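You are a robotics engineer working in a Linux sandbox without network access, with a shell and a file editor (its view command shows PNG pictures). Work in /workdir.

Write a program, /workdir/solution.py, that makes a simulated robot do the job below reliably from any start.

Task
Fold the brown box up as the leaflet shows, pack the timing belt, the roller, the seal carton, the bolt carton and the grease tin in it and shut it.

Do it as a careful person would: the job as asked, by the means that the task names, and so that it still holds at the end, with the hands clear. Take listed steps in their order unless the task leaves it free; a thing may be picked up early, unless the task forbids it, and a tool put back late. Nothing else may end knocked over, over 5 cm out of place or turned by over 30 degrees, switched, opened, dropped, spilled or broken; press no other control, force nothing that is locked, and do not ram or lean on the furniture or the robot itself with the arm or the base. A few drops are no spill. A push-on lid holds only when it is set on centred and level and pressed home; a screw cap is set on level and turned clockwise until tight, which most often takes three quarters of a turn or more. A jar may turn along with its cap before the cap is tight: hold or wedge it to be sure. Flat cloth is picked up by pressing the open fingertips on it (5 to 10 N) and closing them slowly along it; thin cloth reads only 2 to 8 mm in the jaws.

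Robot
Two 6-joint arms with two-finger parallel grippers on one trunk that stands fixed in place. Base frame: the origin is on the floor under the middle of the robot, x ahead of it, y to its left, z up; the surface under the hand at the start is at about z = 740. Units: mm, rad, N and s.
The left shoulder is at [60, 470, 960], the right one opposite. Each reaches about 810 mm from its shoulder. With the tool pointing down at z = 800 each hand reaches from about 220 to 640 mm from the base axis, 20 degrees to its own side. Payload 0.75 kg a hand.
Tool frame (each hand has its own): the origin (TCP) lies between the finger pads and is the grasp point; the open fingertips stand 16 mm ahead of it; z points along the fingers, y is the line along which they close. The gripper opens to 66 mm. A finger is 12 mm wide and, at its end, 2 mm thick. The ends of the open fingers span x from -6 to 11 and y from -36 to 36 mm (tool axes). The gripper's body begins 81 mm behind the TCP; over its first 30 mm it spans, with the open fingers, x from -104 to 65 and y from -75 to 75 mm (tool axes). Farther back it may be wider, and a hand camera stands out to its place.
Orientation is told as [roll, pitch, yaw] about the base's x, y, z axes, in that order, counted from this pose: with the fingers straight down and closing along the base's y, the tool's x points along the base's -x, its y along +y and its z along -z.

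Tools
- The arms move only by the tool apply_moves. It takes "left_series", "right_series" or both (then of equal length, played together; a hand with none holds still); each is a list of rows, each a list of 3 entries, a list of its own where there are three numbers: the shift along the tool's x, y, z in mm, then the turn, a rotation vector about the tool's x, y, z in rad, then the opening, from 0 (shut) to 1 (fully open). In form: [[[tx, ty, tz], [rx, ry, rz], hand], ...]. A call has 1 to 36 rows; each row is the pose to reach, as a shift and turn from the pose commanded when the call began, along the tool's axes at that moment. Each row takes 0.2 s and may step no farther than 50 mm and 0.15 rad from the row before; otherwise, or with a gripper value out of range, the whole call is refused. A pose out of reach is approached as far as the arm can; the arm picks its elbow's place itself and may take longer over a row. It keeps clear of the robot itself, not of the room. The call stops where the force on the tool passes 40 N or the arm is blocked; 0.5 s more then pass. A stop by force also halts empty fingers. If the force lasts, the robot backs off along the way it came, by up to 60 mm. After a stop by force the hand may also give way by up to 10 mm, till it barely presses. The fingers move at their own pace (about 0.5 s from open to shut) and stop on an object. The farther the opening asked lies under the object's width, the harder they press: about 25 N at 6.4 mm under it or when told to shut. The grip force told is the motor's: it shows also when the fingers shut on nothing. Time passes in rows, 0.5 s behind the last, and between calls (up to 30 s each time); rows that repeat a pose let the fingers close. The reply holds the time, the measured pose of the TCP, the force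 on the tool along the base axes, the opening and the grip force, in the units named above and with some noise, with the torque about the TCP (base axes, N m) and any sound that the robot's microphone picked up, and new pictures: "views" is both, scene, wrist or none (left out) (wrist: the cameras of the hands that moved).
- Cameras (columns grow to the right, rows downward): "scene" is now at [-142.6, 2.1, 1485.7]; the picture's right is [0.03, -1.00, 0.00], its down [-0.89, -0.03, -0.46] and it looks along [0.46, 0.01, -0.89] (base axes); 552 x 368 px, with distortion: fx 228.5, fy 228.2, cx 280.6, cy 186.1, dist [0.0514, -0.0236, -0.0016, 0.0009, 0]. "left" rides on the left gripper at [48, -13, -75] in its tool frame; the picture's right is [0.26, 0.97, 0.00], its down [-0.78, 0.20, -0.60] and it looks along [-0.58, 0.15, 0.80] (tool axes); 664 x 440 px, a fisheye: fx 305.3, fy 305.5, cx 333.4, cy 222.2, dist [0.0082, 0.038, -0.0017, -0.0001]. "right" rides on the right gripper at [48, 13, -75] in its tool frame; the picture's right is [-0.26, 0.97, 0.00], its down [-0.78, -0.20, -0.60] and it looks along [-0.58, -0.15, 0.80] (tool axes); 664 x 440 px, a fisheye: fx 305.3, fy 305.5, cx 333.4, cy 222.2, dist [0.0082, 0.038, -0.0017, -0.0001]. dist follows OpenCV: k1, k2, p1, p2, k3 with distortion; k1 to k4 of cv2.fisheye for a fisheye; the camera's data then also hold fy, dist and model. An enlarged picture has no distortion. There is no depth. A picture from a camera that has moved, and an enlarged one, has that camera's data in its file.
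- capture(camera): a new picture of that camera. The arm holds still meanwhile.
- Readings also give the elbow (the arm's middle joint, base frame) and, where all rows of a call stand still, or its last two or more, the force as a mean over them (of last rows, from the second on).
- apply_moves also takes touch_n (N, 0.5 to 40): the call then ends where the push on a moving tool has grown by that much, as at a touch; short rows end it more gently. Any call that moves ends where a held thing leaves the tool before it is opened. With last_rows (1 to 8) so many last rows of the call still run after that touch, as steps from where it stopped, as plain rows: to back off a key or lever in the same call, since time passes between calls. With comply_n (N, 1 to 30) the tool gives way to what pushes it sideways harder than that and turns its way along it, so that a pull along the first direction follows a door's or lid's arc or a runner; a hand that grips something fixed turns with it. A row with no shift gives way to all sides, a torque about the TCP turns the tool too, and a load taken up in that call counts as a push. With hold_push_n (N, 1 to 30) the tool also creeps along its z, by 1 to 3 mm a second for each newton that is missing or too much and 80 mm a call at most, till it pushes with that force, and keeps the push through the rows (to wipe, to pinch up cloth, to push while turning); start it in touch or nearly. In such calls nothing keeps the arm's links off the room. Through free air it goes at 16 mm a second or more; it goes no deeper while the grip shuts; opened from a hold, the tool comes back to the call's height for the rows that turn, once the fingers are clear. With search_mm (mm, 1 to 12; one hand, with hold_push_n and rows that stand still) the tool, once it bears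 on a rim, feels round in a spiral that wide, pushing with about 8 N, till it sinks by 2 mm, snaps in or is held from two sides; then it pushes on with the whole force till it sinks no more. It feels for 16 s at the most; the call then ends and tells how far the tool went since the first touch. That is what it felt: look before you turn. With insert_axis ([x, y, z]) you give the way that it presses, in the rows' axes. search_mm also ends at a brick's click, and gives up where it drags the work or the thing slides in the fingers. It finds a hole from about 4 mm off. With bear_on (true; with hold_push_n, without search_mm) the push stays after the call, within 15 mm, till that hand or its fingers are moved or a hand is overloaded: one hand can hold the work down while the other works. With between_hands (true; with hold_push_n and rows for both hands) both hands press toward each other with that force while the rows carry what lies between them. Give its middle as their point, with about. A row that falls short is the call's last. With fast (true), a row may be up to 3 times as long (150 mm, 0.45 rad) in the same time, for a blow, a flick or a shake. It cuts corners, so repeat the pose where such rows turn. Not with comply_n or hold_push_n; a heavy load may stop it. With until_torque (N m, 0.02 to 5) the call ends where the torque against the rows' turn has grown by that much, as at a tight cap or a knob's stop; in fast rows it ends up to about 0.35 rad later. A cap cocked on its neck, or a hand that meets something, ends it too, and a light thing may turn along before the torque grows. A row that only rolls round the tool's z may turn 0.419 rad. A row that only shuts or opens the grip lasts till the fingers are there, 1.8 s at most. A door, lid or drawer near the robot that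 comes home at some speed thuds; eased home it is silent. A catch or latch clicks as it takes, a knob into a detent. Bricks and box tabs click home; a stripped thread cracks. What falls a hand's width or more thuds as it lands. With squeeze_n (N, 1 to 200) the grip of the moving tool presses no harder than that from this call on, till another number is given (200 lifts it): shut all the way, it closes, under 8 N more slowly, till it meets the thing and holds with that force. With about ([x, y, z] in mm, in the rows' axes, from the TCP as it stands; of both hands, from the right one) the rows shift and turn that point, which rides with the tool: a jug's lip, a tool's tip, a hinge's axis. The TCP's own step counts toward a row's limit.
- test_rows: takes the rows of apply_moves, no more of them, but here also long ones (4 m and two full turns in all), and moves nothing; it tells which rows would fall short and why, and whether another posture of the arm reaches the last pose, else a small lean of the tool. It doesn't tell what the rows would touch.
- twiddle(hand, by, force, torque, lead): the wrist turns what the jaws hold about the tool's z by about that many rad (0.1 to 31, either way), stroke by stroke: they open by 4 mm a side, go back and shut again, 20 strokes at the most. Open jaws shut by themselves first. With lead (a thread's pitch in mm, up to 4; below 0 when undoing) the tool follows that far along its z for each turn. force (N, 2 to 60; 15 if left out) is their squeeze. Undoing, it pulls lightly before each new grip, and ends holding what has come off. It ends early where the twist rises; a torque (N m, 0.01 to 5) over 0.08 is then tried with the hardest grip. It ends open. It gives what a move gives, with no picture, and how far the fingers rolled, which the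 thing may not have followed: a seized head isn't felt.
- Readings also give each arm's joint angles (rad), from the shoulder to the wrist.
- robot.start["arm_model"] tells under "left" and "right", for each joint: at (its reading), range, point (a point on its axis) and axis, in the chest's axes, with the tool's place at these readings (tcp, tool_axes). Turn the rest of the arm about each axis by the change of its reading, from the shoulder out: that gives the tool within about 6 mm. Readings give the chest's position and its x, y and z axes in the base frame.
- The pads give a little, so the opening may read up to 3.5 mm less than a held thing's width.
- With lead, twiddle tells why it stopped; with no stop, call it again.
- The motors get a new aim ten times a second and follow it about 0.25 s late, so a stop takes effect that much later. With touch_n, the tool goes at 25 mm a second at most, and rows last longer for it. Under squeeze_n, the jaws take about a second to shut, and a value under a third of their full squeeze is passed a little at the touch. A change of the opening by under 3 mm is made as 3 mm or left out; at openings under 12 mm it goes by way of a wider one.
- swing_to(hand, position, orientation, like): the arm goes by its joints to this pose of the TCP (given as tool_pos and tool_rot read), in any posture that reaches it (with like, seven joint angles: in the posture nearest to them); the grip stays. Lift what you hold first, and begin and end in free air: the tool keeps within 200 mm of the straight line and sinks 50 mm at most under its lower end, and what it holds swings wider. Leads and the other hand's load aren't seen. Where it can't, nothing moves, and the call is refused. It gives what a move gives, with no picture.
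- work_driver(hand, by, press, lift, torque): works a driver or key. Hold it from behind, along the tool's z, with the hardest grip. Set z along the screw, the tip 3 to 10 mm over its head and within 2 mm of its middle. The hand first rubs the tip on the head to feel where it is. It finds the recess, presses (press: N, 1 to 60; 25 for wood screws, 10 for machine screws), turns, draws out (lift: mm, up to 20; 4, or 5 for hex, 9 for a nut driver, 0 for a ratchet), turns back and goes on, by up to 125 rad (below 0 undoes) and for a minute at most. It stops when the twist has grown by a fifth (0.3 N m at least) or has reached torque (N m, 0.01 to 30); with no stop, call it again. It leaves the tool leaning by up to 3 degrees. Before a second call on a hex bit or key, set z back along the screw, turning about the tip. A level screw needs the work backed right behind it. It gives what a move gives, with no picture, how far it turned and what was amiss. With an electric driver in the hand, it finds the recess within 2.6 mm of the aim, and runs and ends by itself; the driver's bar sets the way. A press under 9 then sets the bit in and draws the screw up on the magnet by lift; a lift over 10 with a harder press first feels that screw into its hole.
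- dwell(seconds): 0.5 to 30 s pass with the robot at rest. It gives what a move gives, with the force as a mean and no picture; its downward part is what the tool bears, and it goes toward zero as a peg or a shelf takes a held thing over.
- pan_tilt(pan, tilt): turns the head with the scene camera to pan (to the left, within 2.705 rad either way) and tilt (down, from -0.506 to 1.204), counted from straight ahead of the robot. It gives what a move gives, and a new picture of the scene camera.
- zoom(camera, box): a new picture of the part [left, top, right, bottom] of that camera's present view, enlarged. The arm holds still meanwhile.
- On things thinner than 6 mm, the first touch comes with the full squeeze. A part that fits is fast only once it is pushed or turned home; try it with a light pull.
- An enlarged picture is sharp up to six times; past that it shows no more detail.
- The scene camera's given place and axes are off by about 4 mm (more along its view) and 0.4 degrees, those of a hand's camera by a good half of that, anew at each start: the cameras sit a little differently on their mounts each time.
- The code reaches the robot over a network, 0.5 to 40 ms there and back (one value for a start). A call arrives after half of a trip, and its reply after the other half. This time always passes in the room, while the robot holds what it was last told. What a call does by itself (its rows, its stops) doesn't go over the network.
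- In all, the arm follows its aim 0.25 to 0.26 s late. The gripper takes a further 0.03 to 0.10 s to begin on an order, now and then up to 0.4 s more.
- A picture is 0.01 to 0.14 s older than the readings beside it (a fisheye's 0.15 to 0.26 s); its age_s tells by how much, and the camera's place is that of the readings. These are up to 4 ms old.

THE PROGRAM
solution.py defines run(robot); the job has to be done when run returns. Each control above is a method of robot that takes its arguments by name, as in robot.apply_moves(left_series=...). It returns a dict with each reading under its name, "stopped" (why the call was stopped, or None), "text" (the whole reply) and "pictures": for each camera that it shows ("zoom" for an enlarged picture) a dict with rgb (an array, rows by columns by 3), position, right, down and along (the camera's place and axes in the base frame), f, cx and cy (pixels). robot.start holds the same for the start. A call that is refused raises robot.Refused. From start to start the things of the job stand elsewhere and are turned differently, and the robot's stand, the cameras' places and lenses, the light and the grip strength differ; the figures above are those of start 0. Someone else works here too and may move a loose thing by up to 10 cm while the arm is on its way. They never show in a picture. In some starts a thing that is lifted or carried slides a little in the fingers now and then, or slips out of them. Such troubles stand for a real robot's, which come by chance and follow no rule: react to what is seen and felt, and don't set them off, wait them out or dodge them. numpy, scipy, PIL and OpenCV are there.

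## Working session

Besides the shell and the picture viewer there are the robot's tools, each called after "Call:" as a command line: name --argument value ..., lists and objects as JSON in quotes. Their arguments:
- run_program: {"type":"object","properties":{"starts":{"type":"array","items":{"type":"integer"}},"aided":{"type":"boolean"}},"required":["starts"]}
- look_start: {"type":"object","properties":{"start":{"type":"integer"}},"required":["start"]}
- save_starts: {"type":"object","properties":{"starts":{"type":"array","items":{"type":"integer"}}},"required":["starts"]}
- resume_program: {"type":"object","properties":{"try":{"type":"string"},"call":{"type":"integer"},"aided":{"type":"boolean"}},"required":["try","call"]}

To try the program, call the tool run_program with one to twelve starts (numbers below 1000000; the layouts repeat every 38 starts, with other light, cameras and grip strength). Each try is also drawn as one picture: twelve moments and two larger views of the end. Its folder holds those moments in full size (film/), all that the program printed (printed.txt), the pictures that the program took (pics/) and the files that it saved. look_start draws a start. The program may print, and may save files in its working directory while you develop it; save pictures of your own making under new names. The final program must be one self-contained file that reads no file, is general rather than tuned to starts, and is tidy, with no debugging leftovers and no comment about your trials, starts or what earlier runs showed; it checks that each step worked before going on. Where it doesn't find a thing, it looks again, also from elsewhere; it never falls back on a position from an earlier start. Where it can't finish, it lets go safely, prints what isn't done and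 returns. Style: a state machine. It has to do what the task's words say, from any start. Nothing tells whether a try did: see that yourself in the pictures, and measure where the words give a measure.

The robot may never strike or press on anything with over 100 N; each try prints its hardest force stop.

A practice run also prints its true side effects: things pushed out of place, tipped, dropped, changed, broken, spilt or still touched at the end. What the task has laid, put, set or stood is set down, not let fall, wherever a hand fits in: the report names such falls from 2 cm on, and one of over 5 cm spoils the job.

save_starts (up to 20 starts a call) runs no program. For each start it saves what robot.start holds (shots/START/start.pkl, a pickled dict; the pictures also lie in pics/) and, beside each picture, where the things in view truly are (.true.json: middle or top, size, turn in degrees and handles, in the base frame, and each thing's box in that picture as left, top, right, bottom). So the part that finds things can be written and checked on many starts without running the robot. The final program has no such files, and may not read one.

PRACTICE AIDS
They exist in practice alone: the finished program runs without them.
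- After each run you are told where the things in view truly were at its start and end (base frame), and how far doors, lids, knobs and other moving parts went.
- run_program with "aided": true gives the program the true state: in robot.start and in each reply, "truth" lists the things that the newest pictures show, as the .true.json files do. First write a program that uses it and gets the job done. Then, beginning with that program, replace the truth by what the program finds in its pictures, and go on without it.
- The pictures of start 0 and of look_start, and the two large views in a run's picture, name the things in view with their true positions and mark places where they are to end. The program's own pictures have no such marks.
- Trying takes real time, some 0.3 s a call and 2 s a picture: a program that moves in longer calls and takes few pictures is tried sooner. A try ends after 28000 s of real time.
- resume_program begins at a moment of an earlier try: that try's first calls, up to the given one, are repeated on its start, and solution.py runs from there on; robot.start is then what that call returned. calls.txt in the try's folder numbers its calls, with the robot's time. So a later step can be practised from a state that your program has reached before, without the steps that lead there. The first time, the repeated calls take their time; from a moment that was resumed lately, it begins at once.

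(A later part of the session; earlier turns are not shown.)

```bash
cd /workdir; wc -l src/*; cat dev/build.sh; cat src/p6_job.py
```

```text
  283 src/p1_model.py
  316 src/p2_arms.py
  345 src/p3_vision.py
  135 src/p4_bench.py
  591 src/p5_skills.py
  277 src/p6_job.py
 1947 total
cd /workdir; for f in src/p*.py; do python3 -c "import sys; print(open(sys.argv[1]).read().rstrip()+'\n\n')" $f; done | python3 -c "import sys; print(sys.stdin.read().rstrip())" > solution.py
if [ "$1" != final ]; then cat dev/dbg.py >> solution.py; [ -n "$1" ] && echo "$1" >> solution.py; fi
python3 -c "import runpy; runpy.run_path('solution.py')"
# ------------------------------------------------------------------------------------------- the job

LOCKED = (*FRONT, 'far side', 'near side', 'far front ear', 'near front ear')
TRIES = 5


class Job(Folding, Carrying):
    """The state machine. A state that works leads to the next; one that fails leads by 'recover' back to itself."""

    def __init__(self, robot):
        body = Body(robot)
        super().__init__(body, Bench(body))
        self.states = {
            'survey the table': self.survey,
            'calibrate the arms': self.calibrate,
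            **{f'raise the {end} side': partial(self.side, end) for end in ('far', 'near')},
            **{f'fold the {end} {row} ear in': partial(self.ear, end, row)
               for end in ('near', 'far') for row in ('back', 'front')},
            'bend the inner wall': self.inner_wall,
            'lock the front wall': self.front,
            **{f'raise the {end} wing': partial(self.wing, end) for end in ('far', 'near')},
            'raise the flap': self.flap,
            'slide the box between the hands': partial(self.bring, (370, -15, 0), (350, -35, -0.07), (390, 5, 0.07)),
            **{f'pack the {name}': partial(self.pack, name) for name in KINDS},
            'raise the lid': self.raise_lid,
            'shut the box': self.shut,
        }
        self.todo, self.failures = list(self.states), Counter()

    def run(self):
        state = self.todo[0]
        while state != 'end':
            state = self.recover() if state == 'recover' else self.attempt(state)
        print('Not done: ' + ', '.join(self.todo) + '.' if self.todo else 'The box is folded, packed and shut.')

    def attempt(self, state):
        try:
            self.states[state]()
        except (Trouble, self.body.robot.Refused) as trouble:
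            print(f'Failed to {state}: {trouble}.')
            self.failures[state] += 1
            return 'recover'
        self.todo.remove(state)
        return self.todo[0] if self.todo else 'end'

    def recover(self):
        """Take the hands out of the work; then try again, or give up."""
        for _ in range(3):
            try:
                for arm in sorted(self.body.arms, key=lambda arm: -arm.tip()[2]):
                    if arm.tip()[2] < TABLE + 240:
                        self.withdraw(arm)
                self.park()
                break
            except (Trouble, self.body.robot.Refused) as trouble:
                print(f'Failed to clear the hands: {trouble}.')
        return self.todo[0] if self.failures[self.todo[0]] < TRIES else 'end'

    # ---- getting ready

    def survey(self):
        self.park()
        self.bench.survey()

    def calibrate(self):
        """Photograph the flat blank from many poses of each hand; this tells the joints' and cameras' errors."""
        bench, random = self.bench, np.random.default_rng(sum(self.failures.values()))
        views = [bench.look()]
        for arm, span in (self.right, (-170, 30)), (self.left, (30, 280)):
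            ways, solids = [], bench.solids(box=True)
            for x, y, z, turn, way_of_lean, lean in random.uniform((-130, span[0], 60, -50, -25, 0),
                                                                   (110, span[1], 150, 140, 115, 40), (300, 6)):
                axes = tool_axes(np.r_[heading(90 + arm.sign * turn), 0], -lean * np.r_[heading(arm.sign * way_of_lean), 0])
                way = Way(bench.box.at(x, y, z), axes, OPEN)
                if len(ways) < 10 and arm.ease([way], solids, room=40) > 0.8:
                    ways.append(way)
            for way in sorted(ways, key=lambda way: arm.solve(way)[5]):
                arm.travel(way, solids, margin=25)
                views.append(bench.wrist(arm))
            self.park(arm)
        before = bench.box
        bench.look()
        if np.linalg.norm(bench.box.origin - before.origin) > 3:
            raise Trouble('the blank has been moved')
        bench.box, bench.errors = fit_cameras(views, bench.box)
        for arm in self.body.arms:
            arm.set_offsets(bench.errors[arm.name][6:])
        bench.survey()
        for name in KINDS.keys() - bench.items.keys():
            self.locate(name)

    def bring(self, goal, low, high, areas=()):
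        """Drag the box to `goal` unless it stands between `low` and `high`; clear its way and these areas of items."""
        bench = self.bench
        for _ in range(12):
            self.park()
            bench.spot(bench.look())
            place = bench.box.place
            there = np.all((place >= low) & (place <= high))
            boxes = [bench.box.changed(share * (goal - place) * (not there)) for share in np.linspace(0.2, 1, 5)]
            in_way = [item for item in bench.items.values() if intrudes(item, boxes[-1], areas)
                      or not there and any(intrudes(item, box, BLANK) for box in boxes)]
            if in_way:
                self.put_aside(self.locate(in_way[0].name), boxes)
            elif there:
                return
            else:
                self.drag(boxes[-1])
        raise Trouble('the box does not come to its place')

    def prepare(self, near=0, far=0):
        """Make room for folding work that reaches this far from the box's middle toward and away from the robot."""
        foot = self.bench.leaflet[0]
        low, high = max(PLATFORM_EDGE + 30 + near, 345), min(foot - far, 405)
        x = min(386, high - 7) if far else max(low + 6, min(386, foot - 145))
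        self.bring((x, -60, 0), (low, -75, -0.06), (high, -45, 0.06), ELBOW_ROOM)

    def release(self, holder):
        self.park(holder.other)
        self.lift_off(holder)

    # ---- folding

    @staticmethod
    def side_flap(end):
        return Flap(f'{end} side', np.array([SIDES[end] * HALF_X, -50, 0]), -SIDES[end] * EX, WALL, -10 * EY, 0.35, 12, 154)

    def side(self, end):
        self.prepare(**{end: 163})
        self.hold(self.left, 55, EX, 40, OPEN, 26)
        self.raise_flap(self.right, self.side_flap(end), 84, -80, (f'{end} front ear', f'{end} back ear'))
        self.release(self.left)

    def ear(self, end, row):
        name, arm, y = f'{end} {row} ear', *((self.right, -1) if row == 'front' else (self.left, 1))
        self.prepare(**{end: 158})
        if row == 'front':
            self.hold(self.left, 55, EX, 40, OPEN, 26)
        else:
            self.hold(self.right, -20, -EX, -25, 30, 26)
        for top in (146, 149, 152, None):
            angle = self.peer(arm, 115 * y, name)[name]
            if angle > 72:
                return self.release(arm.other)
            if top:
                self.bench.expect(**{name: self.turn_ear(arm, SIDES[end], y, angle, top + 3 * y)})
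        raise Trouble(f'the {name} does not stay in')

    def inner_wall(self):
        self.prepare()
        flap = Flap('inner wall', np.array([-15, -143, 0]), EY, 49.3, ZERO, 0, 0, 0)
        for vigour in (5, 5, 7, 9, 9):
            angles = self.peer(self.right, -160, 'wall top')
            bend = angles['wall top'] + angles['inner wall']
            if bend > 12:
                return
            bend = self.pinch(self.right, flap, bend * (bend > 4), vigour, inset=9, farthest=40)
            self.bench.expect(wall_top=bend / 2, inner_wall=0)
        raise Trouble('the inner wall does not stay up')

    def front(self):
        bench, left, right = self.bench, self.left, self.right
        self.prepare(near=130, far=170)
        self.hold(left, 45, EX, 40, 8, 26)
        for end in SIDES:
            angle = self.peer(right, -80, f'{end} side')[f'{end} side']
            if angle < 88:
                self.sweep(right, self.side_flap(end), angle, 96)
        self.peer(right, -140, 'inner wall')
        self.body.clicks = 0
        self.roll_front(right, 45)
        bench.expect(**dict.fromkeys(LOCKED, 90))
        if right.width > 12:
            raise Trouble('the inner wall did not come down')
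        self.lift_off(left)
        box = bench.box

        def on_wall(option):
            away = unit((option[0], 1, 0))
            return [Way(box.at(-68, -91, 56), box.tool(np.cross(away, UP), option[1] * away), 0)]

        self.press(left, on_wall(self.easiest(left, product((0, -0.3), (25, 30, 35, 40)), on_wall,
                                              lambda option: -0.02 * option[1]))[0], (4, 12, 20, 28))
        self.park(left)
        self.lift_off(right, opening=40)
        self.peer(right, -90, 'front wall')
        box = bench.box

        def on_top(closing):
            return [Way(box.at(0, -87, 52), box.tool(closing * EX), OPEN)]

        self.press(right, on_top(self.easiest(right, (1, -1), on_top))[0], (4, 14, 24, 33))
        if self.body.clicks < 2 or self.peer(right, -90, 'front wall')['front wall'] < 84:
            raise Trouble('the tabs did not click into their slots')
        bench.expect(**dict.fromkeys(LOCKED, 90))
        bench.bent -= set(LOCKED)

    def wing(self, end):
        self.prepare(**{end: 150})
        self.hold(self.right, 168, EX, -36, 20, 24)
        flap = Flap(f'{end} wing', np.array([SIDES[end] * WING_X, 272, 0]), -SIDES[end] * EX, 40, 4 * EY, 0.28, 10, 155)
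        self.raise_flap(self.left, flap, 86, 290)
        self.release(self.right)

    def flap(self):
        """The flap is bent only part of the way: its spring against the front wall is what keeps the lid shut."""
        self.prepare()
        self.hold(self.right, 168, EX, -36, 20, 24)
        self.raise_flap(self.left, Flap('flap', np.array([0, 312.7, 0]), -EY, FLAP, ZERO, 0.3, 10, 96), 46, 320)
        self.release(self.right)

    # ---- packing and shutting

    def pack(self, name):
        bench = self.bench
        for attempt in range(6):
            self.park()
            bench.look()
            item = self.locate(name)
            goal = self.slot(item)
            if bench.in_box(item) and np.linalg.norm(item.foot[:2] - goal.foot[:2]) < 9 and bench.wall_gap(item) > 5:
                return
            rating, *how = self.plan(item, self.either_way(goal))
            if bench.in_box(item) and (rating < 0.1 or attempt > 3):
                return
            if rating > 0.1:
                self.carry(item, *how)
            else:
                self.put_aside(item, [self.bench.box])
        raise Trouble(f'the {name} does not get into the box')

    def opening(self):
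        """Measure how far the lid has come round, from 0 (flat on the table) to 180 degrees (shut)."""
        self.bench.look('back wall', 'lid')
        return self.bench.box.angles['back wall'] + self.bench.box.angles['lid']

    def raise_lid(self):
        self.park()
        self.opening()
        self.steady(self.right)
        for _ in range(3):
            if self.opening() > 16:
                break
            self.peer(self.left, 115)
            for side in SIDES.values():
                self.turn_ear(self.left, side, 1, 72, 104)
            self.peer(self.left, 280, 'near wing')
            self.lift_lid(self.left)
            self.bench.expect(back_wall=12, lid=12)
            self.park(self.left)
        else:
            raise Trouble('the lid does not stay up')
        self.swing_lid(self.left, LID_UP)
        self.withdraw(self.right)
        self.left.move(self.peg(70, 8, 140, 48), self.peg(40, 0, 150, 48), self.peg(28, 0, 190, 48), step=15)
        self.bench.expect(back_wall=48, lid=6)
        self.park()
        self.opening()
        if self.bench.box.angles['back wall'] < 20:
            raise Trouble('the back wall did not come up')

    def shut(self):
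        bench = self.bench
        self.park()
        self.opening()
        self.swing_lid(self.left, LID_OVER)
        bench.look('lid')
        self.tuck_flap(self.right, self.left)
        self.park()
        self.right.wait(5)
        bench.look('lid', 'flap')
        if bench.box.angles['back wall'] + bench.box.angles['lid'] < 175 or bench.box.angles['flap'] < 40:
            raise Trouble('the lid does not stay shut')


def run(robot):
    Job(robot).run()
```

```bash
cd /workdir; cat src/p5_skills.py
```

```text
# ------------------------------------------------------------------------------------------- using the hands

class Hands:
    """Moves that every step needs."""

    def __init__(self, body, bench):
        self.body, self.bench = body, bench
        self.left, self.right = body.arms

    def easiest(self, arm, options, ways, liking=lambda option: 0):
        """The option whose ways the arm takes with the most room to spare."""
        solids = self.bench.solids()
        ease, option = max(((arm.ease(ways(option), solids) + liking(option), option) for option in options),
                           key=lambda entry: entry[0])
        if ease < -0.5:
            raise Trouble(f'the {arm.name} hand cannot get to its work')
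        return option

    def approach(self, arm, way, finger=0, height=70):
        """Go to a pose from straight above."""
        above = Way(np.r_[way.tip[:2], max(way.tip[2], TABLE + height)], way.axes, way.opening)
        arm.travel(above, self.bench.solids(box=True), finger)
        if way.tip[2] < above.tip[2]:
            arm.move(way, finger=finger)

    def lift_off(self, arm, height=80, opening=None):
        """Stop pushing, then rise."""
        tip, opening = arm.tip(), arm.row.opening if opening is None else opening
        arm.move(Way(tip, arm.axes, opening), Way(np.r_[tip[:2], max(tip[2], TABLE + height)], arm.axes, opening),
                 squeeze_n=200)

    def park(self, *arms):
        for arm in arms or self.body.arms:
            rest = Way(np.array([280, -arm.sign * 500, 1020]), FINGERS_DOWN, OPEN)
            if np.linalg.norm(arm.tip() - rest.tip) > 30:
                arm.travel(rest, self.bench.solids(box=self.bench.box is not None))

    def withdraw(self, arm):
        """Let go of whatever the hand touches and back it out of the work."""
        opening = min(OPEN, arm.width + 12) if arm.width > 1.5 else 0
        arm.load = arm.load[:0]
        tip, back = arm.tip(), -arm.axes[:, 2]
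        arm.row = arm.row._replace(opening=opening)
        for way_out in back / max(back[2], 0.5), UP:
            ways = [Way(tip, arm.axes, opening, rows=3), Way(tip + way_out * max(20, TABLE + 90 - tip[2]), arm.axes, opening)]
            if all(arm.solve(way) is not None for way in ways):
                return arm.move(*ways, squeeze_n=200)
        arm.wait(0.6, squeeze_n=200)

    def hold(self, arm, y, closing, lean, opening, force):
        """Pin the blank to the table with both fingertips at Y = y, the wrist leaning along Y."""
        box = self.bench.box
        way = Way(box.at(0, y, 4 + 5 * abs(np.sin(np.radians(lean)))), box.tool(closing, lean * EY), opening)
        self.approach(arm, way._replace(tip=way.tip + 10 * UP))
        arm.bear(way, force)
        if arm.tip()[2] > way.tip[2] + 8:
            raise Trouble(f'the {arm.name} hand came down on something')

    def peer(self, arm, y, *loose, height=90):
        """Measure the box with this hand's camera above its middle line. Notices if the box has moved away."""
        box = self.bench.box

        def ways(option):
            side, lean = option
            return [Way(box.at(0, y, height), box.tool(side * EX, -side * lean * EY), OPEN)]

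        def near(option):
            q = arm.solve(ways(option)[0])
            return 0 if q is None else -0.1 * np.abs(q - arm.row.joints).max() + 0.002 * option[1]

        arm.travel(ways(self.easiest(arm, product((1, -1), (15, 0, -15)), ways, liking=near))[0],
                   self.bench.solids(box=True))
        self.bench.look(*loose, arm=arm)
        if np.linalg.norm(self.bench.box.origin - box.origin) > 20:
            raise Trouble('the box has been moved')
        return self.bench.box.angles

    def drag(self, goal):
        """Slide the blank over the table with the fingertips of both hands."""
        box, force, ends = self.bench.box, 17, {}
        for arm, y in (self.right, -25), (self.left, 235):
            def ways(option):
                x, closing, lean = option
                return [Way(pose.at(x, y, 4), pose.tool(closing * EY, -lean * EX), OPEN) for pose in (box, goal)]

            options = product((-40, 0, 40), (1, -1), (0, 15))
            ends[arm] = ways(self.easiest(arm, options, ways, liking=lambda o: -0.002 * (abs(o[0]) + o[2])))
            self.approach(arm, ends[arm][0]._replace(tip=ends[arm][0].tip + 10 * UP))
        self.body.play({arm: arm.line([start._replace(push=-force * UP)], step=5) for arm, (start, _) in ends.items()})
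        if any(arm.tip()[2] > TABLE + 14 for arm in ends):
            raise Trouble('a hand came down on something')
        targets = {arm: arm.tip() + 1.1 * (end.tip - start.tip) for arm, (start, end) in ends.items()}
        for harder in (1, 1.15, 1.3):
            rest = {arm: (targets[arm] - arm.tip()) * (1, 1, 0) for arm in ends}
            distance = max(map(np.linalg.norm, rest.values()))
            if distance < 3:
                break
            plans = {}
            for arm, (_, end) in ends.items():
                push = force * (0.5 * harder * rest[arm] / max(np.linalg.norm(rest[arm]), 4) - UP)
                plans[arm] = arm.line([Way(targets[arm] - rest[arm], arm.axes, OPEN, push, 2),
                                       Way(targets[arm], end.axes, OPEN, push, int(distance / 8) + 2)])
            self.body.play(plans)
        self.body.play({arm: arm.line([Way(arm.tip(), arm.axes, OPEN, -force * UP, 2), Way(arm.tip(), arm.axes, OPEN, rows=3),
                                       Way(arm.tip() + 70 * UP, arm.axes, OPEN)]) for arm in ends})
        self.bench.move_box(goal.changed(angles=box.angles))


# A flap that lies flat at first: a point on its crease, the way in from there, its length, the wrist's lean,
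# the crease's stiffness in N m per rad, how far below the flap's edge the finger pushes, how far it is overfolded.
Flap = namedtuple('Flap', 'name hinge inward length lean stiffness depth overfold')


class Folding(Hands):
    """Ways of bending the card."""

    def finger_for(self, arm, ways):
        """Which finger (1 or -1) goes on the inner side; the camera is best on the hand's low side."""
        return self.easiest(arm, (1, -1), ways, liking=lambda inner: -0.01 * np.sign(ways(inner)[0].axes[2, 0]))

    def pinch(self, arm, flap, angle, vigour, inset=10, farthest=45):
        """Press one finger down inside the crease, push the other against the flap's edge and roll the edge up."""
        box = self.bench.box
        anchor, press = box.at(*(flap.hinge + inset * flap.inward)) + 4 * UP, -10 * UP

        def edge(bend):
            c, s = heading(bend)
            return np.array([inset + flap.length * c + 1.5 * s, flap.length * s - 1.5 * c - 1.5])

        def way(inner, tilt, width, under=0):
            axes = rotation(np.cross(UP, box.axes @ flap.inward) * np.radians(tilt)) @ box.tool(inner * flap.inward, flap.lean)
            return Way(anchor - inner * axes[:, 1] * under / 2, axes, width - under, press)

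        def middle(way, inner):
            return way._replace(tip=way.tip - inner * way.axes[:, 1] * way.opening / 2)

        inner = self.finger_for(arm, lambda side: [middle(way(side, tilt, 55), side) for tilt in (-2, 20, 45)])
        wide, heights = min(OPEN, inset + flap.length + 8), []
        self.approach(arm, Way(anchor + 12 * UP, way(inner, -6, wide).axes, wide), inner, height=60)
        for finger, probe in (-inner, way(inner, -6, wide)._replace(tip=anchor + 3.5 * UP)), (inner, way(inner, 1, wide)):
            arm.move(probe, probe._replace(rows=2), finger=inner, step=5)
            heights.append(arm.tip(finger)[2])
        level = np.degrees((heights[0] - heights[1]) / wide) - 0.4
        up_finger = edge(angle) @ heading(90 + level)
        width = edge(angle) @ heading(level) - 0.087 * up_finger
        arm.move(way(inner, level, wide), way(inner, level, width + 1), finger=inner)
        press = -20 * UP + vigour * box.axes @ flap.inward
        arm.move(way(inner, level, width), way(inner, level, width - 3, 6), finger=inner, squeeze_n=vigour + 4)
        up_finger, stroke = up_finger if angle > 5 else -1, []
        for bend in np.arange(angle + 5, 150, 5):
            out, up = edge(bend)
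            lifted = np.degrees(np.arctan2(up, out) - np.arcsin(up_finger / np.hypot(out, up)))
            if lifted <= farthest:
                tilt, reached = lifted, bend
                stroke.append(way(inner, tilt, edge(bend) @ heading(tilt) - 0.087 * up_finger - 3, 6))
        arm.move(*stroke, finger=inner)
        press = -12 * UP
        arm.move(way(inner, tilt, OPEN), finger=inner, squeeze_n=200)
        back = way(inner, tilt / 2, OPEN)
        arm.move(back, back._replace(push=ZERO), Way(anchor + 50 * UP, back.axes, OPEN), finger=inner)
        return max(angle, spring_back(reached))

    def sweep(self, arm, flap, start, top):
        """Push a flap that already stands up a little round its crease with one finger, as far as `top`."""
        box = self.bench.box
        hinge, inward = box.at(*flap.hinge[:2], CARD / 2), box.axes @ flap.inward
        bent, bias = start / 0.68 + 15, np.zeros(3)

        def directions(angle):
            c, s = heading(angle)
            return UP * s - inward * c, UP * c + inward * s

        def way(inner, angle):
            along, normal = directions(angle)
            depth = max(np.interp(angle, (25, 70), (0, flap.depth)), min(start / 3, 6))
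            tip = hinge + flap.length * along - 1.5 * normal - depth * directions(max(angle, 85))[0]
            force = 1000 * flap.stiffness * spring(angle, bent) / (flap.length - depth * (angle > 85))
            force += np.interp(angle, (133, 145, 160), (0, 5, 8)) * ('side' in flap.name)
            return Way(tip + bias, box.tool(inner * flap.inward, flap.lean), OPEN,
                       force * normal - along * np.interp(angle, (30, 65), (8, 0)))

        inner = self.finger_for(arm, lambda side: [
            way(side, angle)._replace(tip=way(side, angle).tip + 33 * inward) for angle in (start, 90, top)])
        first = way(inner, start)
        outside_flap = Way(first.tip - 9 * inward, first.axes, OPEN, rows=2)
        self.approach(arm, Way(outside_flap.tip + 8 * UP, first.axes, OPEN), -inner)
        arm.move(outside_flap, first._replace(push=first.push / 2, rows=3), first._replace(rows=2), finger=-inner)
        angle = start
        for goal in (30, 60, 90, top - 30, top - 12, top - 4, top, top, top):
            if angle <= goal <= top:
                arm.move(*(way(inner, a) for a in np.linspace(angle, goal, int((goal - angle) / 6) + 2)[1:]), finger=-inner)
                angle = goal
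                if angle >= 60 and np.linalg.norm(arm.force) < 18:
                    error, (along, normal) = way(inner, angle).tip - bias - arm.tip(-inner), directions(angle)
                    bias += 0.9 * normal * (error @ normal) + 0.3 * along * (error @ along) * (angle >= 90)
        arm.wait(2)
        rest, bent = max(start, spring_back(top)), max(bent, top)
        for goal in np.linspace(top, rest, 3)[1:]:
            bias *= 0.3
            arm.move(*(way(inner, a) for a in np.linspace(angle, goal, 6)[1:]), finger=-inner)
            angle = goal
        clear = way(inner, rest).tip - 12 * inward
        arm.move(Way(clear, first.axes, OPEN), Way(clear + 50 * UP, first.axes, OPEN), finger=-inner)
        return rest

    def raise_flap(self, arm, flap, least, viewpoint, carried=()):
        """Bend a flap until it rests at `least` or more. `carried` are creases that may bend along with it."""
        top, vigour = flap.overfold, 10
        for rounds_left in reversed(range(8)):
            angle = self.peer(arm, viewpoint, flap.name, *carried)[flap.name]
            if angle >= least:
                return
            if not rounds_left:
                break
            if angle < 24:
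                angle, vigour = self.pinch(arm, flap, angle * (angle > 4), vigour), min(16, vigour + 2 * (angle < 4))
            else:
                angle, top = self.sweep(arm, flap, angle, top), min(top + 3, flap.overfold + 8)
            self.bench.expect(**{flap.name: angle}, **dict.fromkeys(carried, -36 * (angle > 80)))
        raise Trouble(f'the {flap.name} does not stay up')

    def turn_ear(self, arm, side, row, start, top):
        """Push an ear (at X = side, Y = row, each 1 or -1) in round its upright crease with one finger."""
        box, finger, bias, bent = self.bench.box, -side * row, np.zeros(3), start / 0.68 + 15
        root = box.at(side * 103, row * EAR_Y, 17)

        def directions(angle):
            c, s = heading(angle)
            return box.axes @ (-side * s, row * c, 0), box.axes @ (-side * c, -row * s, 0)

        def way(angle, lean):
            (along, normal), (c, s) = directions(angle), heading(angle)
            tip = root + 45 * along - (1.5 + 4.2 * abs(s) + 2 * max(0, -c)) * normal - np.interp(angle, (40, 140), (0, 4)) * UP
            return Way(tip + bias, box.tool(-row * EX, row * lean * EY), OPEN, normal * 130 * spring(angle, bent) / 45)

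        def between_fingers(lean):
            return [way(a, lean)._replace(tip=way(a, lean).tip - side * 33 * box.axes[:, 0]) for a in (start, 60, top)]

        lean = self.easiest(arm, (27, 35, 42, 48), between_fingers, liking=lambda lean: -0.015 * lean)
        beside = Way(way(start, lean).tip - 20 * directions(start)[1], way(start, lean).axes, OPEN)
        self.approach(arm, beside, finger)
        bias += beside.tip - arm.tip(finger)
        angle = start - 4
        arm.move(way(angle, lean), finger=finger)
        for goal in (0, 30, 70, top - 38, top - 18, top - 6, top):
            if goal > angle:
                arm.move(*(way(a, lean) for a in np.linspace(angle, goal, int((goal - angle) / 9) + 2)[1:]), finger=finger)
                angle, along, error = goal, directions(goal)[0], way(goal, lean).tip - bias - arm.tip(finger)
                bias += 0.8 * error - 0.5 * along * (error @ along)
        arm.wait(2)
        rest, bent = spring_back(top), top
        for goal in (top - 25, rest - 13):
            bias *= 0.3
            arm.move(*(way(a, lean) for a in np.linspace(angle, goal, 5)[1:]), finger=finger)
            angle = goal
        arm.move(Way(way(angle, lean).tip - 65 * beside.axes[:, 2], beside.axes, OPEN), finger=finger)
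        return rest

    def roll_front(self, arm, x):
        """Lift the inner wall's edge and roll the front wall up and over the ears; ends squeezing both walls."""
        box, bias = self.bench.box, np.zeros(3)
        start = np.array([box.angles[name] for name in FRONT])

        def way(angles, lean, opening, depth, force, forward):
            turns = np.cumsum(np.maximum(angles, start))
            end = (-HALF_Y, 1.5) + (heading(turns).T * (-1, 1)).T @ (WALL, WALL_TOP, INNER_WALL)
            normal = heading(turns[2])[::-1]
            back = heading(max(turns[2], 113 - lean) if turns[2] < 100 else turns[2]) * (-1, 1)
< truncated lines 269-331 >
...ng, -6)
        if flank > back + lid:
            point = lid_point(back, lid, LID, -6) - (LID - along) * heading(flank)
        return Way(box.at(0, *point), box.tool(-EX, lean * EY), 0, box.axes @ np.r_[0, force * heading(back + lid + 90)])

    def swing_lid(self, arm, stages):
        """Push the lid up and over from behind, through those of these stages that lie ahead of it."""
        box = self.bench.box
        back, lid = box.angles['back wall'], box.angles['lid']
        ahead = [stage for stage in stages if sum(stage[:2]) > back + lid + 5] or stages[-1:]
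        first = self.peg(back, lid, *ahead[0][2:4])
        behind = box.axes @ np.r_[0, heading(max(0, back + lid - 90))]
        arm.travel(Way(first.tip + 50 * behind, first.axes, 0), self.bench.solids(box=True))
        arm.move(first, *(self.peg(*stage) for stage in ahead), step=15)
        arm.wait(4)
        self.bench.expect(back_wall=90, lid=stages[-1][1])

    def tuck_flap(self, arm, backstop):
        """With one finger on the lid and one on the flap, bend the flap in and steer it down behind the front wall."""
        box, opening, bias = self.bench.box, 48, np.zeros(3)

        def on_flap(lid, flap, radius=28):
            return lid_point(90, lid, LID, 0) + radius * heading(90 + lid + flap) + 2 * heading(lid + flap)

        def way(lid, front, forward=0, down=1):
            along = [lid_point(90, lid, s, -2.5) for s in np.arange(100, LID, 0.25)]
            rear = min(along, key=lambda p: abs(np.linalg.norm(p - front) - opening) + 1000 * (p[0] < front[0]))
            lean = np.degrees(np.arctan2(*(rear - front)[::-1]))
            return Way(box.at(0, *rear) + bias, box.tool(EY, -lean * EY), opening, box.axes @ (0, forward, -down))

        first = way(72, on_flap(72, min(48, box.angles['flap'] - 6)))
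        arm.travel(Way(first.tip + 60 * UP, first.axes, opening), self.bench.solids(box=True), 1)
        bias += arm.descend(first._replace(push=ZERO), (45, 30, 15), 1).tip - first.tip
        arm.move(first._replace(tip=first.tip + bias), finger=1, step=5)

        stop = Way(box.at(0, 106, 38), box.tool(-EX, 45 * EY), 0)
        backstop.move(Way(backstop.tip() + 10 * UP, stop.axes, 0), stop._replace(tip=stop.tip + 45 * UP))
        stop = backstop.descend(stop, (30, 15))
        backstop.move(stop, Way(stop.tip - 8.5 * box.axes[:, 1], stop.axes, 0, -2.5 * box.axes[:, 1], 4))

        stages = [(72, on_flap(72, 60), 2), (72, on_flap(72, 80), 2), (72, on_flap(72, 103), 2),
                  (76, on_flap(76, 103, 26), 2), (80, (-79, 60), 2), (83, (-85, 59)), (87, (-89, 56), 0, 2),
                  (90, (-89, 52), 0, 4), (90, (-89, 52), 0, 6)]
        for stage in stages:
            arm.move(way(*stage), finger=1, step=5, turn=0.04)
            bias += 0.4 * (way(*stage).tip - bias - arm.tip(1))
        arm.shift(80 * UP)
        backstop.move(Way(backstop.tip() + box.axes @ (0, 30, 10), stop.axes, 0), step=5)
        self.bench.expect(back_wall=90, lid=90, flap=90)


# The front wall's, its top's and the inner wall's angles; the wrist's lean; the opening; how far behind the edge
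# the finger pushes; the push on the card and the push toward the box; the share of the error that is taken up.
FRONT_ROLL = (
    ((10, 12, 10), 46, 0, 8, 1, 2, 0),
    ((24, 15, 22), 46, 0, 8, 2, 2, 0.7),
    ((45, 17, 24), 44, 20, 8, 3, 0, 0),
    ((60, 20, 25), 42, 50, 8, 3, 0, 0.7),
    ((70, 26, 27), 40, 66, 8, 3, 0, 0.7),
    ((75, 36, 33), 35, 66, 8, 3, 0, 0.7),
    ((78, 50, 44), 28, 66, 8, 4, 0, 0),
    ((80, 64, 54), 17, 58, 8, 5, 0, 0),
    ((83, 75, 63), 10, 44, 9, 5, 0, -1),
    ((86, 84, 73), 5, 27, 10, 4, 2, -1),
    ((90, 90, 90), 0, 5, 12, 0, 3, 0),
)
# The back wall's and the lid's angles, how far along the lid the fingertips are, the wrist's lean, the push.
LID_UP = ((28, 10, 150, 48, 1), (47, 13, 150, 48, 1), (62, 14, 150, 48, 1), (76, 14, 140, 48, 1), (90, 12, 130, 45, 1))
LID_OVER = (*LID_UP, (90, 35, 120, 42, 1), (90, 48, 115, 42, 1), (90, 58, 100, 44, 1), (90, 70, 70, 48, 2))


def lid_point(back, lid, along, inside):
    """Y and height of a point `along` the lid from its crease and `inside` it."""
    return (HALF_Y, 1.5) + WALL * heading(back) + along * heading(back + lid) + inside * heading(back + lid + 90)


# How an item is held: the angle between the closing line and the item's length, and the lean about that line.
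Grip = namedtuple('Grip', 'across lean')
# What folding needs free, as corners in the box frame: the blank with room for fingers, and for the front roll.
ELBOW_ROOM = (((-178, -215), (178, 330)), ((-110, 0), (110, 385)), ((0, -350), (90, 0)))
BLANK = (((-155, -150), (155, 310)), ((-105, -200), (105, 358)))


def intrudes(item, box, areas, margin=0):
    flat = np.array([box.local(np.r_[point, TABLE])[:2] for point in (*item.outline(), item.foot[:2])])
    return any(np.all((flat > np.subtract(low, margin)) & (flat < np.add(high, margin)), axis=1).any() for low, high in areas)


class Carrying(Hands):
    """Picking the items up and setting them down."""

    @staticmethod
    def grasp(item, grip, opening=OPEN):
        closing = np.r_[heading(np.degrees(item.turn) + grip.across), 0]
        axes = rotation(closing * np.radians(grip.lean)) @ tool_axes(closing)
        return Way(item.foot + 14 * UP - 4 * axes[:, 2] / axes[2, 2], axes, opening)

    def rate(self, arm, item, grip, spare, things, margin):
        """How well the arm gets at an item with this grip, opened this much wider: 1 is with ease, 0 only just."""
        way = self.grasp(item, grip, item.kind.size[1] + spare)
        ease = arm.ease([way._replace(tip=way.tip + 80 * UP), way], Solids(self.bench.furniture))
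        if ease > 0:
            ease += min(0, things.distance(arm.spheres(arm.solve(way), way.opening)) - margin) / 6
        return ease

    def plan(self, item, goals):
        """The best arm, grip and goal for taking an item to one of these goals, and their rating."""
        bench, best = self.bench, (0, None, None, None)
        walls = Solids(bench.box.solids()[1:])
        things = Solids([*bench.box.solids()[1:], *(other.solid() for other in bench.items.values() if other is not item)])
        step = {'round': 30, 'square': 90}.get(item.kind.shape, 180)
        for arm, across, lean in product(self.body.arms, range(90, 450, step), (0, 10, -10, 20, -20, 30, -30, 40, -40)):
            grip, cost = Grip(across, lean), 0.005 * abs(lean)
            rating = self.rate(arm, item, grip, 14, things, 2 - 5 * bench.in_box(item)) if 1 - cost > best[0] else 0
            for rank, goal in goals(grip) if rating - cost > best[0] else ():
                both = min(rating, self.rate(arm, goal, grip, 8, walls, -2)) - cost - rank
                if both > best[0]:
                    best = both, arm, grip, goal
        return best

    def slot(self, item):
        """The item at its place in the box, or a little off it where other items crowd it."""
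        box, kind = self.bench.box, item.kind
        turn = box.place[2] + np.pi / 2 * kind.closing[0]
        others = [other.outline() for other in self.bench.contents() if other is not item]
        fingers = np.array([(1, 1), (-1, 1), (-1, -1), (1, -1)]) * (8, kind.size[1] / 2 + 14) @ yaw(turn)[:2, :2].T

        def placed(shift):
            return Item(item.name, box.at(*np.add(kind.slot, shift), CARD), turn)

        def room(shift):
            there = placed(shift)
            return (min([7, self.bench.wall_gap(there) - 5] + [gap(there.outline(), other) for other in others])
                    + min([0] + [gap(fingers + there.foot[:2], other) for other in others]) - 0.3 * np.hypot(*shift))

        return placed(max(product(range(-10, 11, 2), repeat=2), key=room))

    @staticmethod
    def either_way(goal):
        """A goal turned so that the fingers close across it, whichever way the item is held."""
        return lambda grip: [(0, Item(goal.name, goal.foot, goal.turn + np.radians(way - grip.across))) for way in (90, 270)]

    def free_spot(self, item, boxes):
        """Whether an item would stand on bare table there, clear of other items and of the box at all these places."""
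        plan = self.bench.floor_plan
        cells = np.int32((item.outline(-18) - plan.ground[0, 0, :2]) / plan.step)
        if not np.all((cells >= 0) & (cells < plan.marked.shape)) or not plan.marked[tuple(cells.T)].all():
            return False
        return (all(Solids([other.solid()]).distance(item.spheres()) > 35
                    for other in self.bench.items.values() if other.name != item.name)
                and not any(intrudes(item, box, BLANK, 12) for box in boxes)
                and not intrudes(item, boxes[-1], ELBOW_ROOM, 25))

    def parking(self, item, boxes):
        """The item at a few free places on its own side of the table, the handy ones first."""
        side = np.sign(item.foot[1] - boxes[-1].place[1])
        handy = (item.foot + 2 * np.array([400, side * 430, TABLE])) / 3
        feet = grid((260, 150 if side > 0 else -620), (700, 620 if side > 0 else -150), 20).reshape(-1, 3)
        spots = []
        for foot in sorted(feet, key=lambda foot: np.linalg.norm(foot - handy)):
            if len(spots) < 12 and all(np.linalg.norm(foot - spot.foot) > 50 for spot in spots):
                turned = (Item(item.name, foot, turn) for turn in np.radians((0, 90, 180, 270)))
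                spots += [spot for spot in turned if self.free_spot(spot, boxes)]
        return lambda grip: [(np.linalg.norm(spot.foot - handy) / 1000, spot) for spot in spots]

    def pick(self, arm, item, grip):
        """Look at the item once more from close by, take it and lift it. Returns where it was."""
        bench, way = self.bench, self.grasp(item, grip)
        arm.travel(way._replace(tip=way.tip + 75 * unit(UP - way.axes[:, 2])), bench.solids(box=True))
        if not bench.spot(bench.wrist(arm), [item.name], item.foot[:2] - 110, item.foot[:2] + 110):
            raise Trouble(f'the {item.name} is not where it was')
        seen, period = bench.items[item.name], {'round': 1e-3, 'square': np.pi / 2}.get(item.kind.shape, np.pi)
        seen.turn += period * round((item.turn - seen.turn) / period)
        if np.linalg.norm(seen.foot - item.foot) > 15 or abs(seen.turn - item.turn) > 0.2:
            raise Trouble(f'the {item.name} has been moved')
        way = arm.descend(self.grasp(seen, grip, item.kind.size[1] + 14), (45, 30, 18, 6))
        arm.move(way, way._replace(opening=0, rows=4), squeeze_n=200)
        if not -7 < arm.width - item.kind.size[1] < 4:
            raise Trouble(f'the {item.name} is not in the fingers')
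        place, axes = arm.forward(arm.row.joints)[:2]
        arm.load = np.c_[(seen.spheres()[:, :3] - place) @ axes, seen.spheres()[:, 3]]
        del bench.items[item.name]
        return seen

    def set_down(self, arm, goal, grip, height):
        """Carry the held item to its goal, lower it till it bears and let go."""
        way = self.grasp(goal, grip, 0)
        arm.travel(way._replace(tip=way.tip + height * UP), self.bench.solids(box=True), margin=min(15, height / 2))
        if not -7 < arm.width - goal.kind.size[1] < 6:
            arm.load = arm.load[:0]
            raise Trouble(f'the {goal.name} slipped out of the fingers')
        way = arm.descend(way, np.arange(height - 10, 3, -14))
        arm.move(way._replace(push=-3 * UP, rows=4))
        self.bench.items[goal.name], arm.load = goal, arm.load[:0]
        way = way._replace(opening=min(OPEN, arm.width + 9))
        arm.move(way._replace(rows=4), way._replace(tip=way.tip + 75 * UP))

    def carry(self, item, arm, grip, goal):
        """Take an item to its goal; if that fails with the item still held, put it back."""
        source = self.pick(arm, item, grip)
        height = 72 if self.bench.in_box(source) or self.bench.in_box(goal) else 44
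        try:
            arm.shift(height * UP)
            self.set_down(arm, goal, grip, height)
        except Trouble:
            if len(arm.load) and arm.width > item.kind.size[1] - 7:
                arm.shift(max(0, TABLE + 90 - arm.tip()[2]) * UP)
                self.set_down(arm, source, grip, height)
            raise

    def tug(self, item, boxes):
        """Slide an item that can't be gripped where it is to a better place, the fingertips on its top."""
        arm, best = self.left if item.foot[1] > boxes[-1].place[1] else self.right, (0, None)
        inward = unit((arm.shoulder - item.foot) * (1, 1, 0))
        for direction, length in product(range(0, 360, 30), (50, 90)):
            step = length * np.r_[heading(direction), 0]
            if all(Solids([thing]).distance(Item(item.name, item.foot + share * step + 5 * UP, item.turn).spheres()) > -2
                   for thing in [*self.bench.furniture, *self.bench.box.solids()] for share in (0.5, 1)):
                moved = Item(item.name, item.foot + step, item.turn)
                gain = 200 + step @ inward + 300 * self.free_spot(moved, boxes)
                best = max(best, (gain, step), key=lambda entry: entry[0])
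        if best[1] is None:
            raise Trouble(f'the {item.name} cannot be reached')

        def ways(option):
            axes = tool_axes(option[0] * np.cross(UP, inward), option[1] * inward)
            top = item.foot + (item.kind.size[2] + 5 * np.sin(np.radians(option[1]))) * UP
            return [Way(top, axes, 12), Way(top + best[1], axes, 12)]

        start, end = ways(self.easiest(arm, product((1, -1), (0, 20, 35, 50)), ways, lambda option: -0.005 * option[1]))
        self.approach(arm, start._replace(tip=start.tip + 10 * UP))
        push = arm.settle(start.tip + 10 * UP) - 6 * UP
        arm.move(start._replace(push=push), end._replace(push=push + 2 * unit(best[1])), step=6)
        self.lift_off(arm)
        item.foot += best[1]

    def locate(self, name):
        """Find an item afresh: from the head, else with the hands' cameras from several places."""
        if not self.bench.find_items([name]):
            return self.bench.items[name]
        for arm, (x, y) in product(self.body.arms, ((330, 400), (520, 400), (330, 200), (500, 200), (380, 60))):
            way = Way(np.array([x, -arm.sign * y, TABLE + 170]), tool_axes(EY, -20 * EX), OPEN)
            way = way._replace(axes=tool_axes(-EY, 5 * EX)) if x < 400 else way
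            if arm.ease([way], self.bench.solids(box=True)) > 0.3:
                arm.travel(way, self.bench.solids(box=True))
                found = self.bench.spot(self.bench.wrist(arm), [name])
                self.park(arm)
                if found:
                    return self.bench.items[name]
        self.bench.items.pop(name, None)
        raise Trouble(f'the {name} cannot be found')

    def put_aside(self, item, boxes):
        rating, *how = self.plan(item, self.parking(item, boxes))
        if rating > 0.1:
            self.carry(item, *how)
        else:
            self.tug(item, boxes)
        self.park()
```

```bash
cd /workdir; sed -n 258,335p src/p5_skills.py
```

```text
    def roll_front(self, arm, x):
        """Lift the inner wall's edge and roll the front wall up and over the ears; ends squeezing both walls."""
        box, bias = self.bench.box, np.zeros(3)
        start = np.array([box.angles[name] for name in FRONT])

        def way(angles, lean, opening, depth, force, forward):
            turns = np.cumsum(np.maximum(angles, start))
            end = (-HALF_Y, 1.5) + (heading(turns).T * (-1, 1)).T @ (WALL, WALL_TOP, INNER_WALL)
            normal = heading(turns[2])[::-1]
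            back = heading(max(turns[2], 113 - lean) if turns[2] < 100 else turns[2]) * (-1, 1)
            y, z = end - 1.5 * normal - depth * back - (np.interp(turns[2], (150, 200), (2, 0)), 0)
            return Way(box.at(x, y, max(z, 3)) + bias, box.tool(EY, -lean * EY), opening,
                       box.axes @ np.r_[0, force * normal + (forward, 0)])

        stages = [stage for stage in FRONT_ROLL if sum(stage[0]) > start.sum() - 15]
        first = way(start, *stages[0][1:3], 9, 0, 0)
        behind = np.r_[0, -heading(start.sum())[::-1]] if start.sum() > 60 else -EY
        self.approach(arm, Way(first.tip + 12 * box.axes @ behind, first.axes, first.opening), 1, height=60)
        arm.move(first, finger=1, step=8)
        for *stage, trim in stages:
            arm.move(way(*stage), finger=1, step=8, turn=0.06)
            error = way(*stage).tip - arm.tip(1)
            bias += trim * (error - bias) if trim >= 0 else (2 - error[2]) * UP
        arm.move(Way(box.at(x, -80, 22), box.tool(EY), 40), Way(box.at(x, -80, 8), box.tool(EY), 40))
        for pull in (0, 8, 16, 24):
            if arm.width > 11:
                arm.move(Way(box.at(x, -84.5, 13 if pull else 8), box.tool(EY), 0, box.axes @ (0, -pull, 0), 4))
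                arm.wait(1)
        for force in (0, 10, 18, 24, 30):
            arm.move(Way(arm.tip() * (1, 1, 0) + (TABLE + 11) * UP, box.tool(EY), 0, -force * UP, 4))

    def press(self, arm, way, forces):
        """Come down on a point and push on it harder and harder."""
        self.approach(arm, way._replace(tip=way.tip + 10 * UP), height=80)
        sideways = arm.settle(way.tip + 10 * UP) * (1, 1, 0)
        for force in forces:
            arm.move(way._replace(push=sideways - force * UP, rows=3))
        arm.move(way._replace(rows=3), way._replace(tip=way.tip + 30 * UP))

    def steady(self, arm):
        """Take hold of a side wall and press the box down on the table."""
        box = self.bench.box

        def ways(option):
            side, closing = option
            return [Way(box.at(side * HALF_X, -35, 32), box.tool(closing * EX, -35 * EY), 22)]

        way = ways(self.easiest(arm, product((1, -1), (1, -1)), ways, liking=lambda option: 0.1 * option[0]))[0]
        self.approach(arm, way._replace(tip=way.tip + 40 * UP))
        way = arm.descend(way, (30, 20, 8))
        arm.move(way, way._replace(opening=0, rows=7), way._replace(opening=0, push=-10 * UP), squeeze_n=15)
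        if not 1 < arm.width < 5:
            raise Trouble('the side wall is not in the fingers')

    def lift_lid(self, arm):
        """Take the lid by its near wing and bend it up, so that a finger fits under it."""
        box = self.bench.box

        def way(bend, opening=0):
            return Way(box.at(-WING_X, *lid_point(0.56 * bend, 0.44 * bend, 125, 20.5)), box.tool(-EX, -0.25 * bend * EY),
                       opening, UP * (bend > 0))

        self.approach(arm, way(0, 26))
        arm.move(way(0)._replace(rows=7), squeeze_n=12)
        arm.move(*map(way, np.arange(7.5, 76, 7.5)))
        arm.wait(1)
        arm.move(*(way(bend)._replace(push=ZERO) for bend in (65, 55, 45, 35)))
        self.lift_off(arm, 200, 26)

    def peg(self, back, lid, along, lean, force=0):
        """The shut fingertips behind the lid, this far along it; their flank bears on its edge while it is low."""
        box, flank = self.bench.box, 102 - lean
        point = lid_point(back, lid, along, -6)
        if flank > back + lid:
            point = lid_point(back, lid, LID, -6) - (LID - along) * heading(flank)
        return Way(box.at(0, *point), box.tool(-EX, lean * EY), 0, box.axes @ np.r_[0, force * heading(back + lid + 90)])
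```

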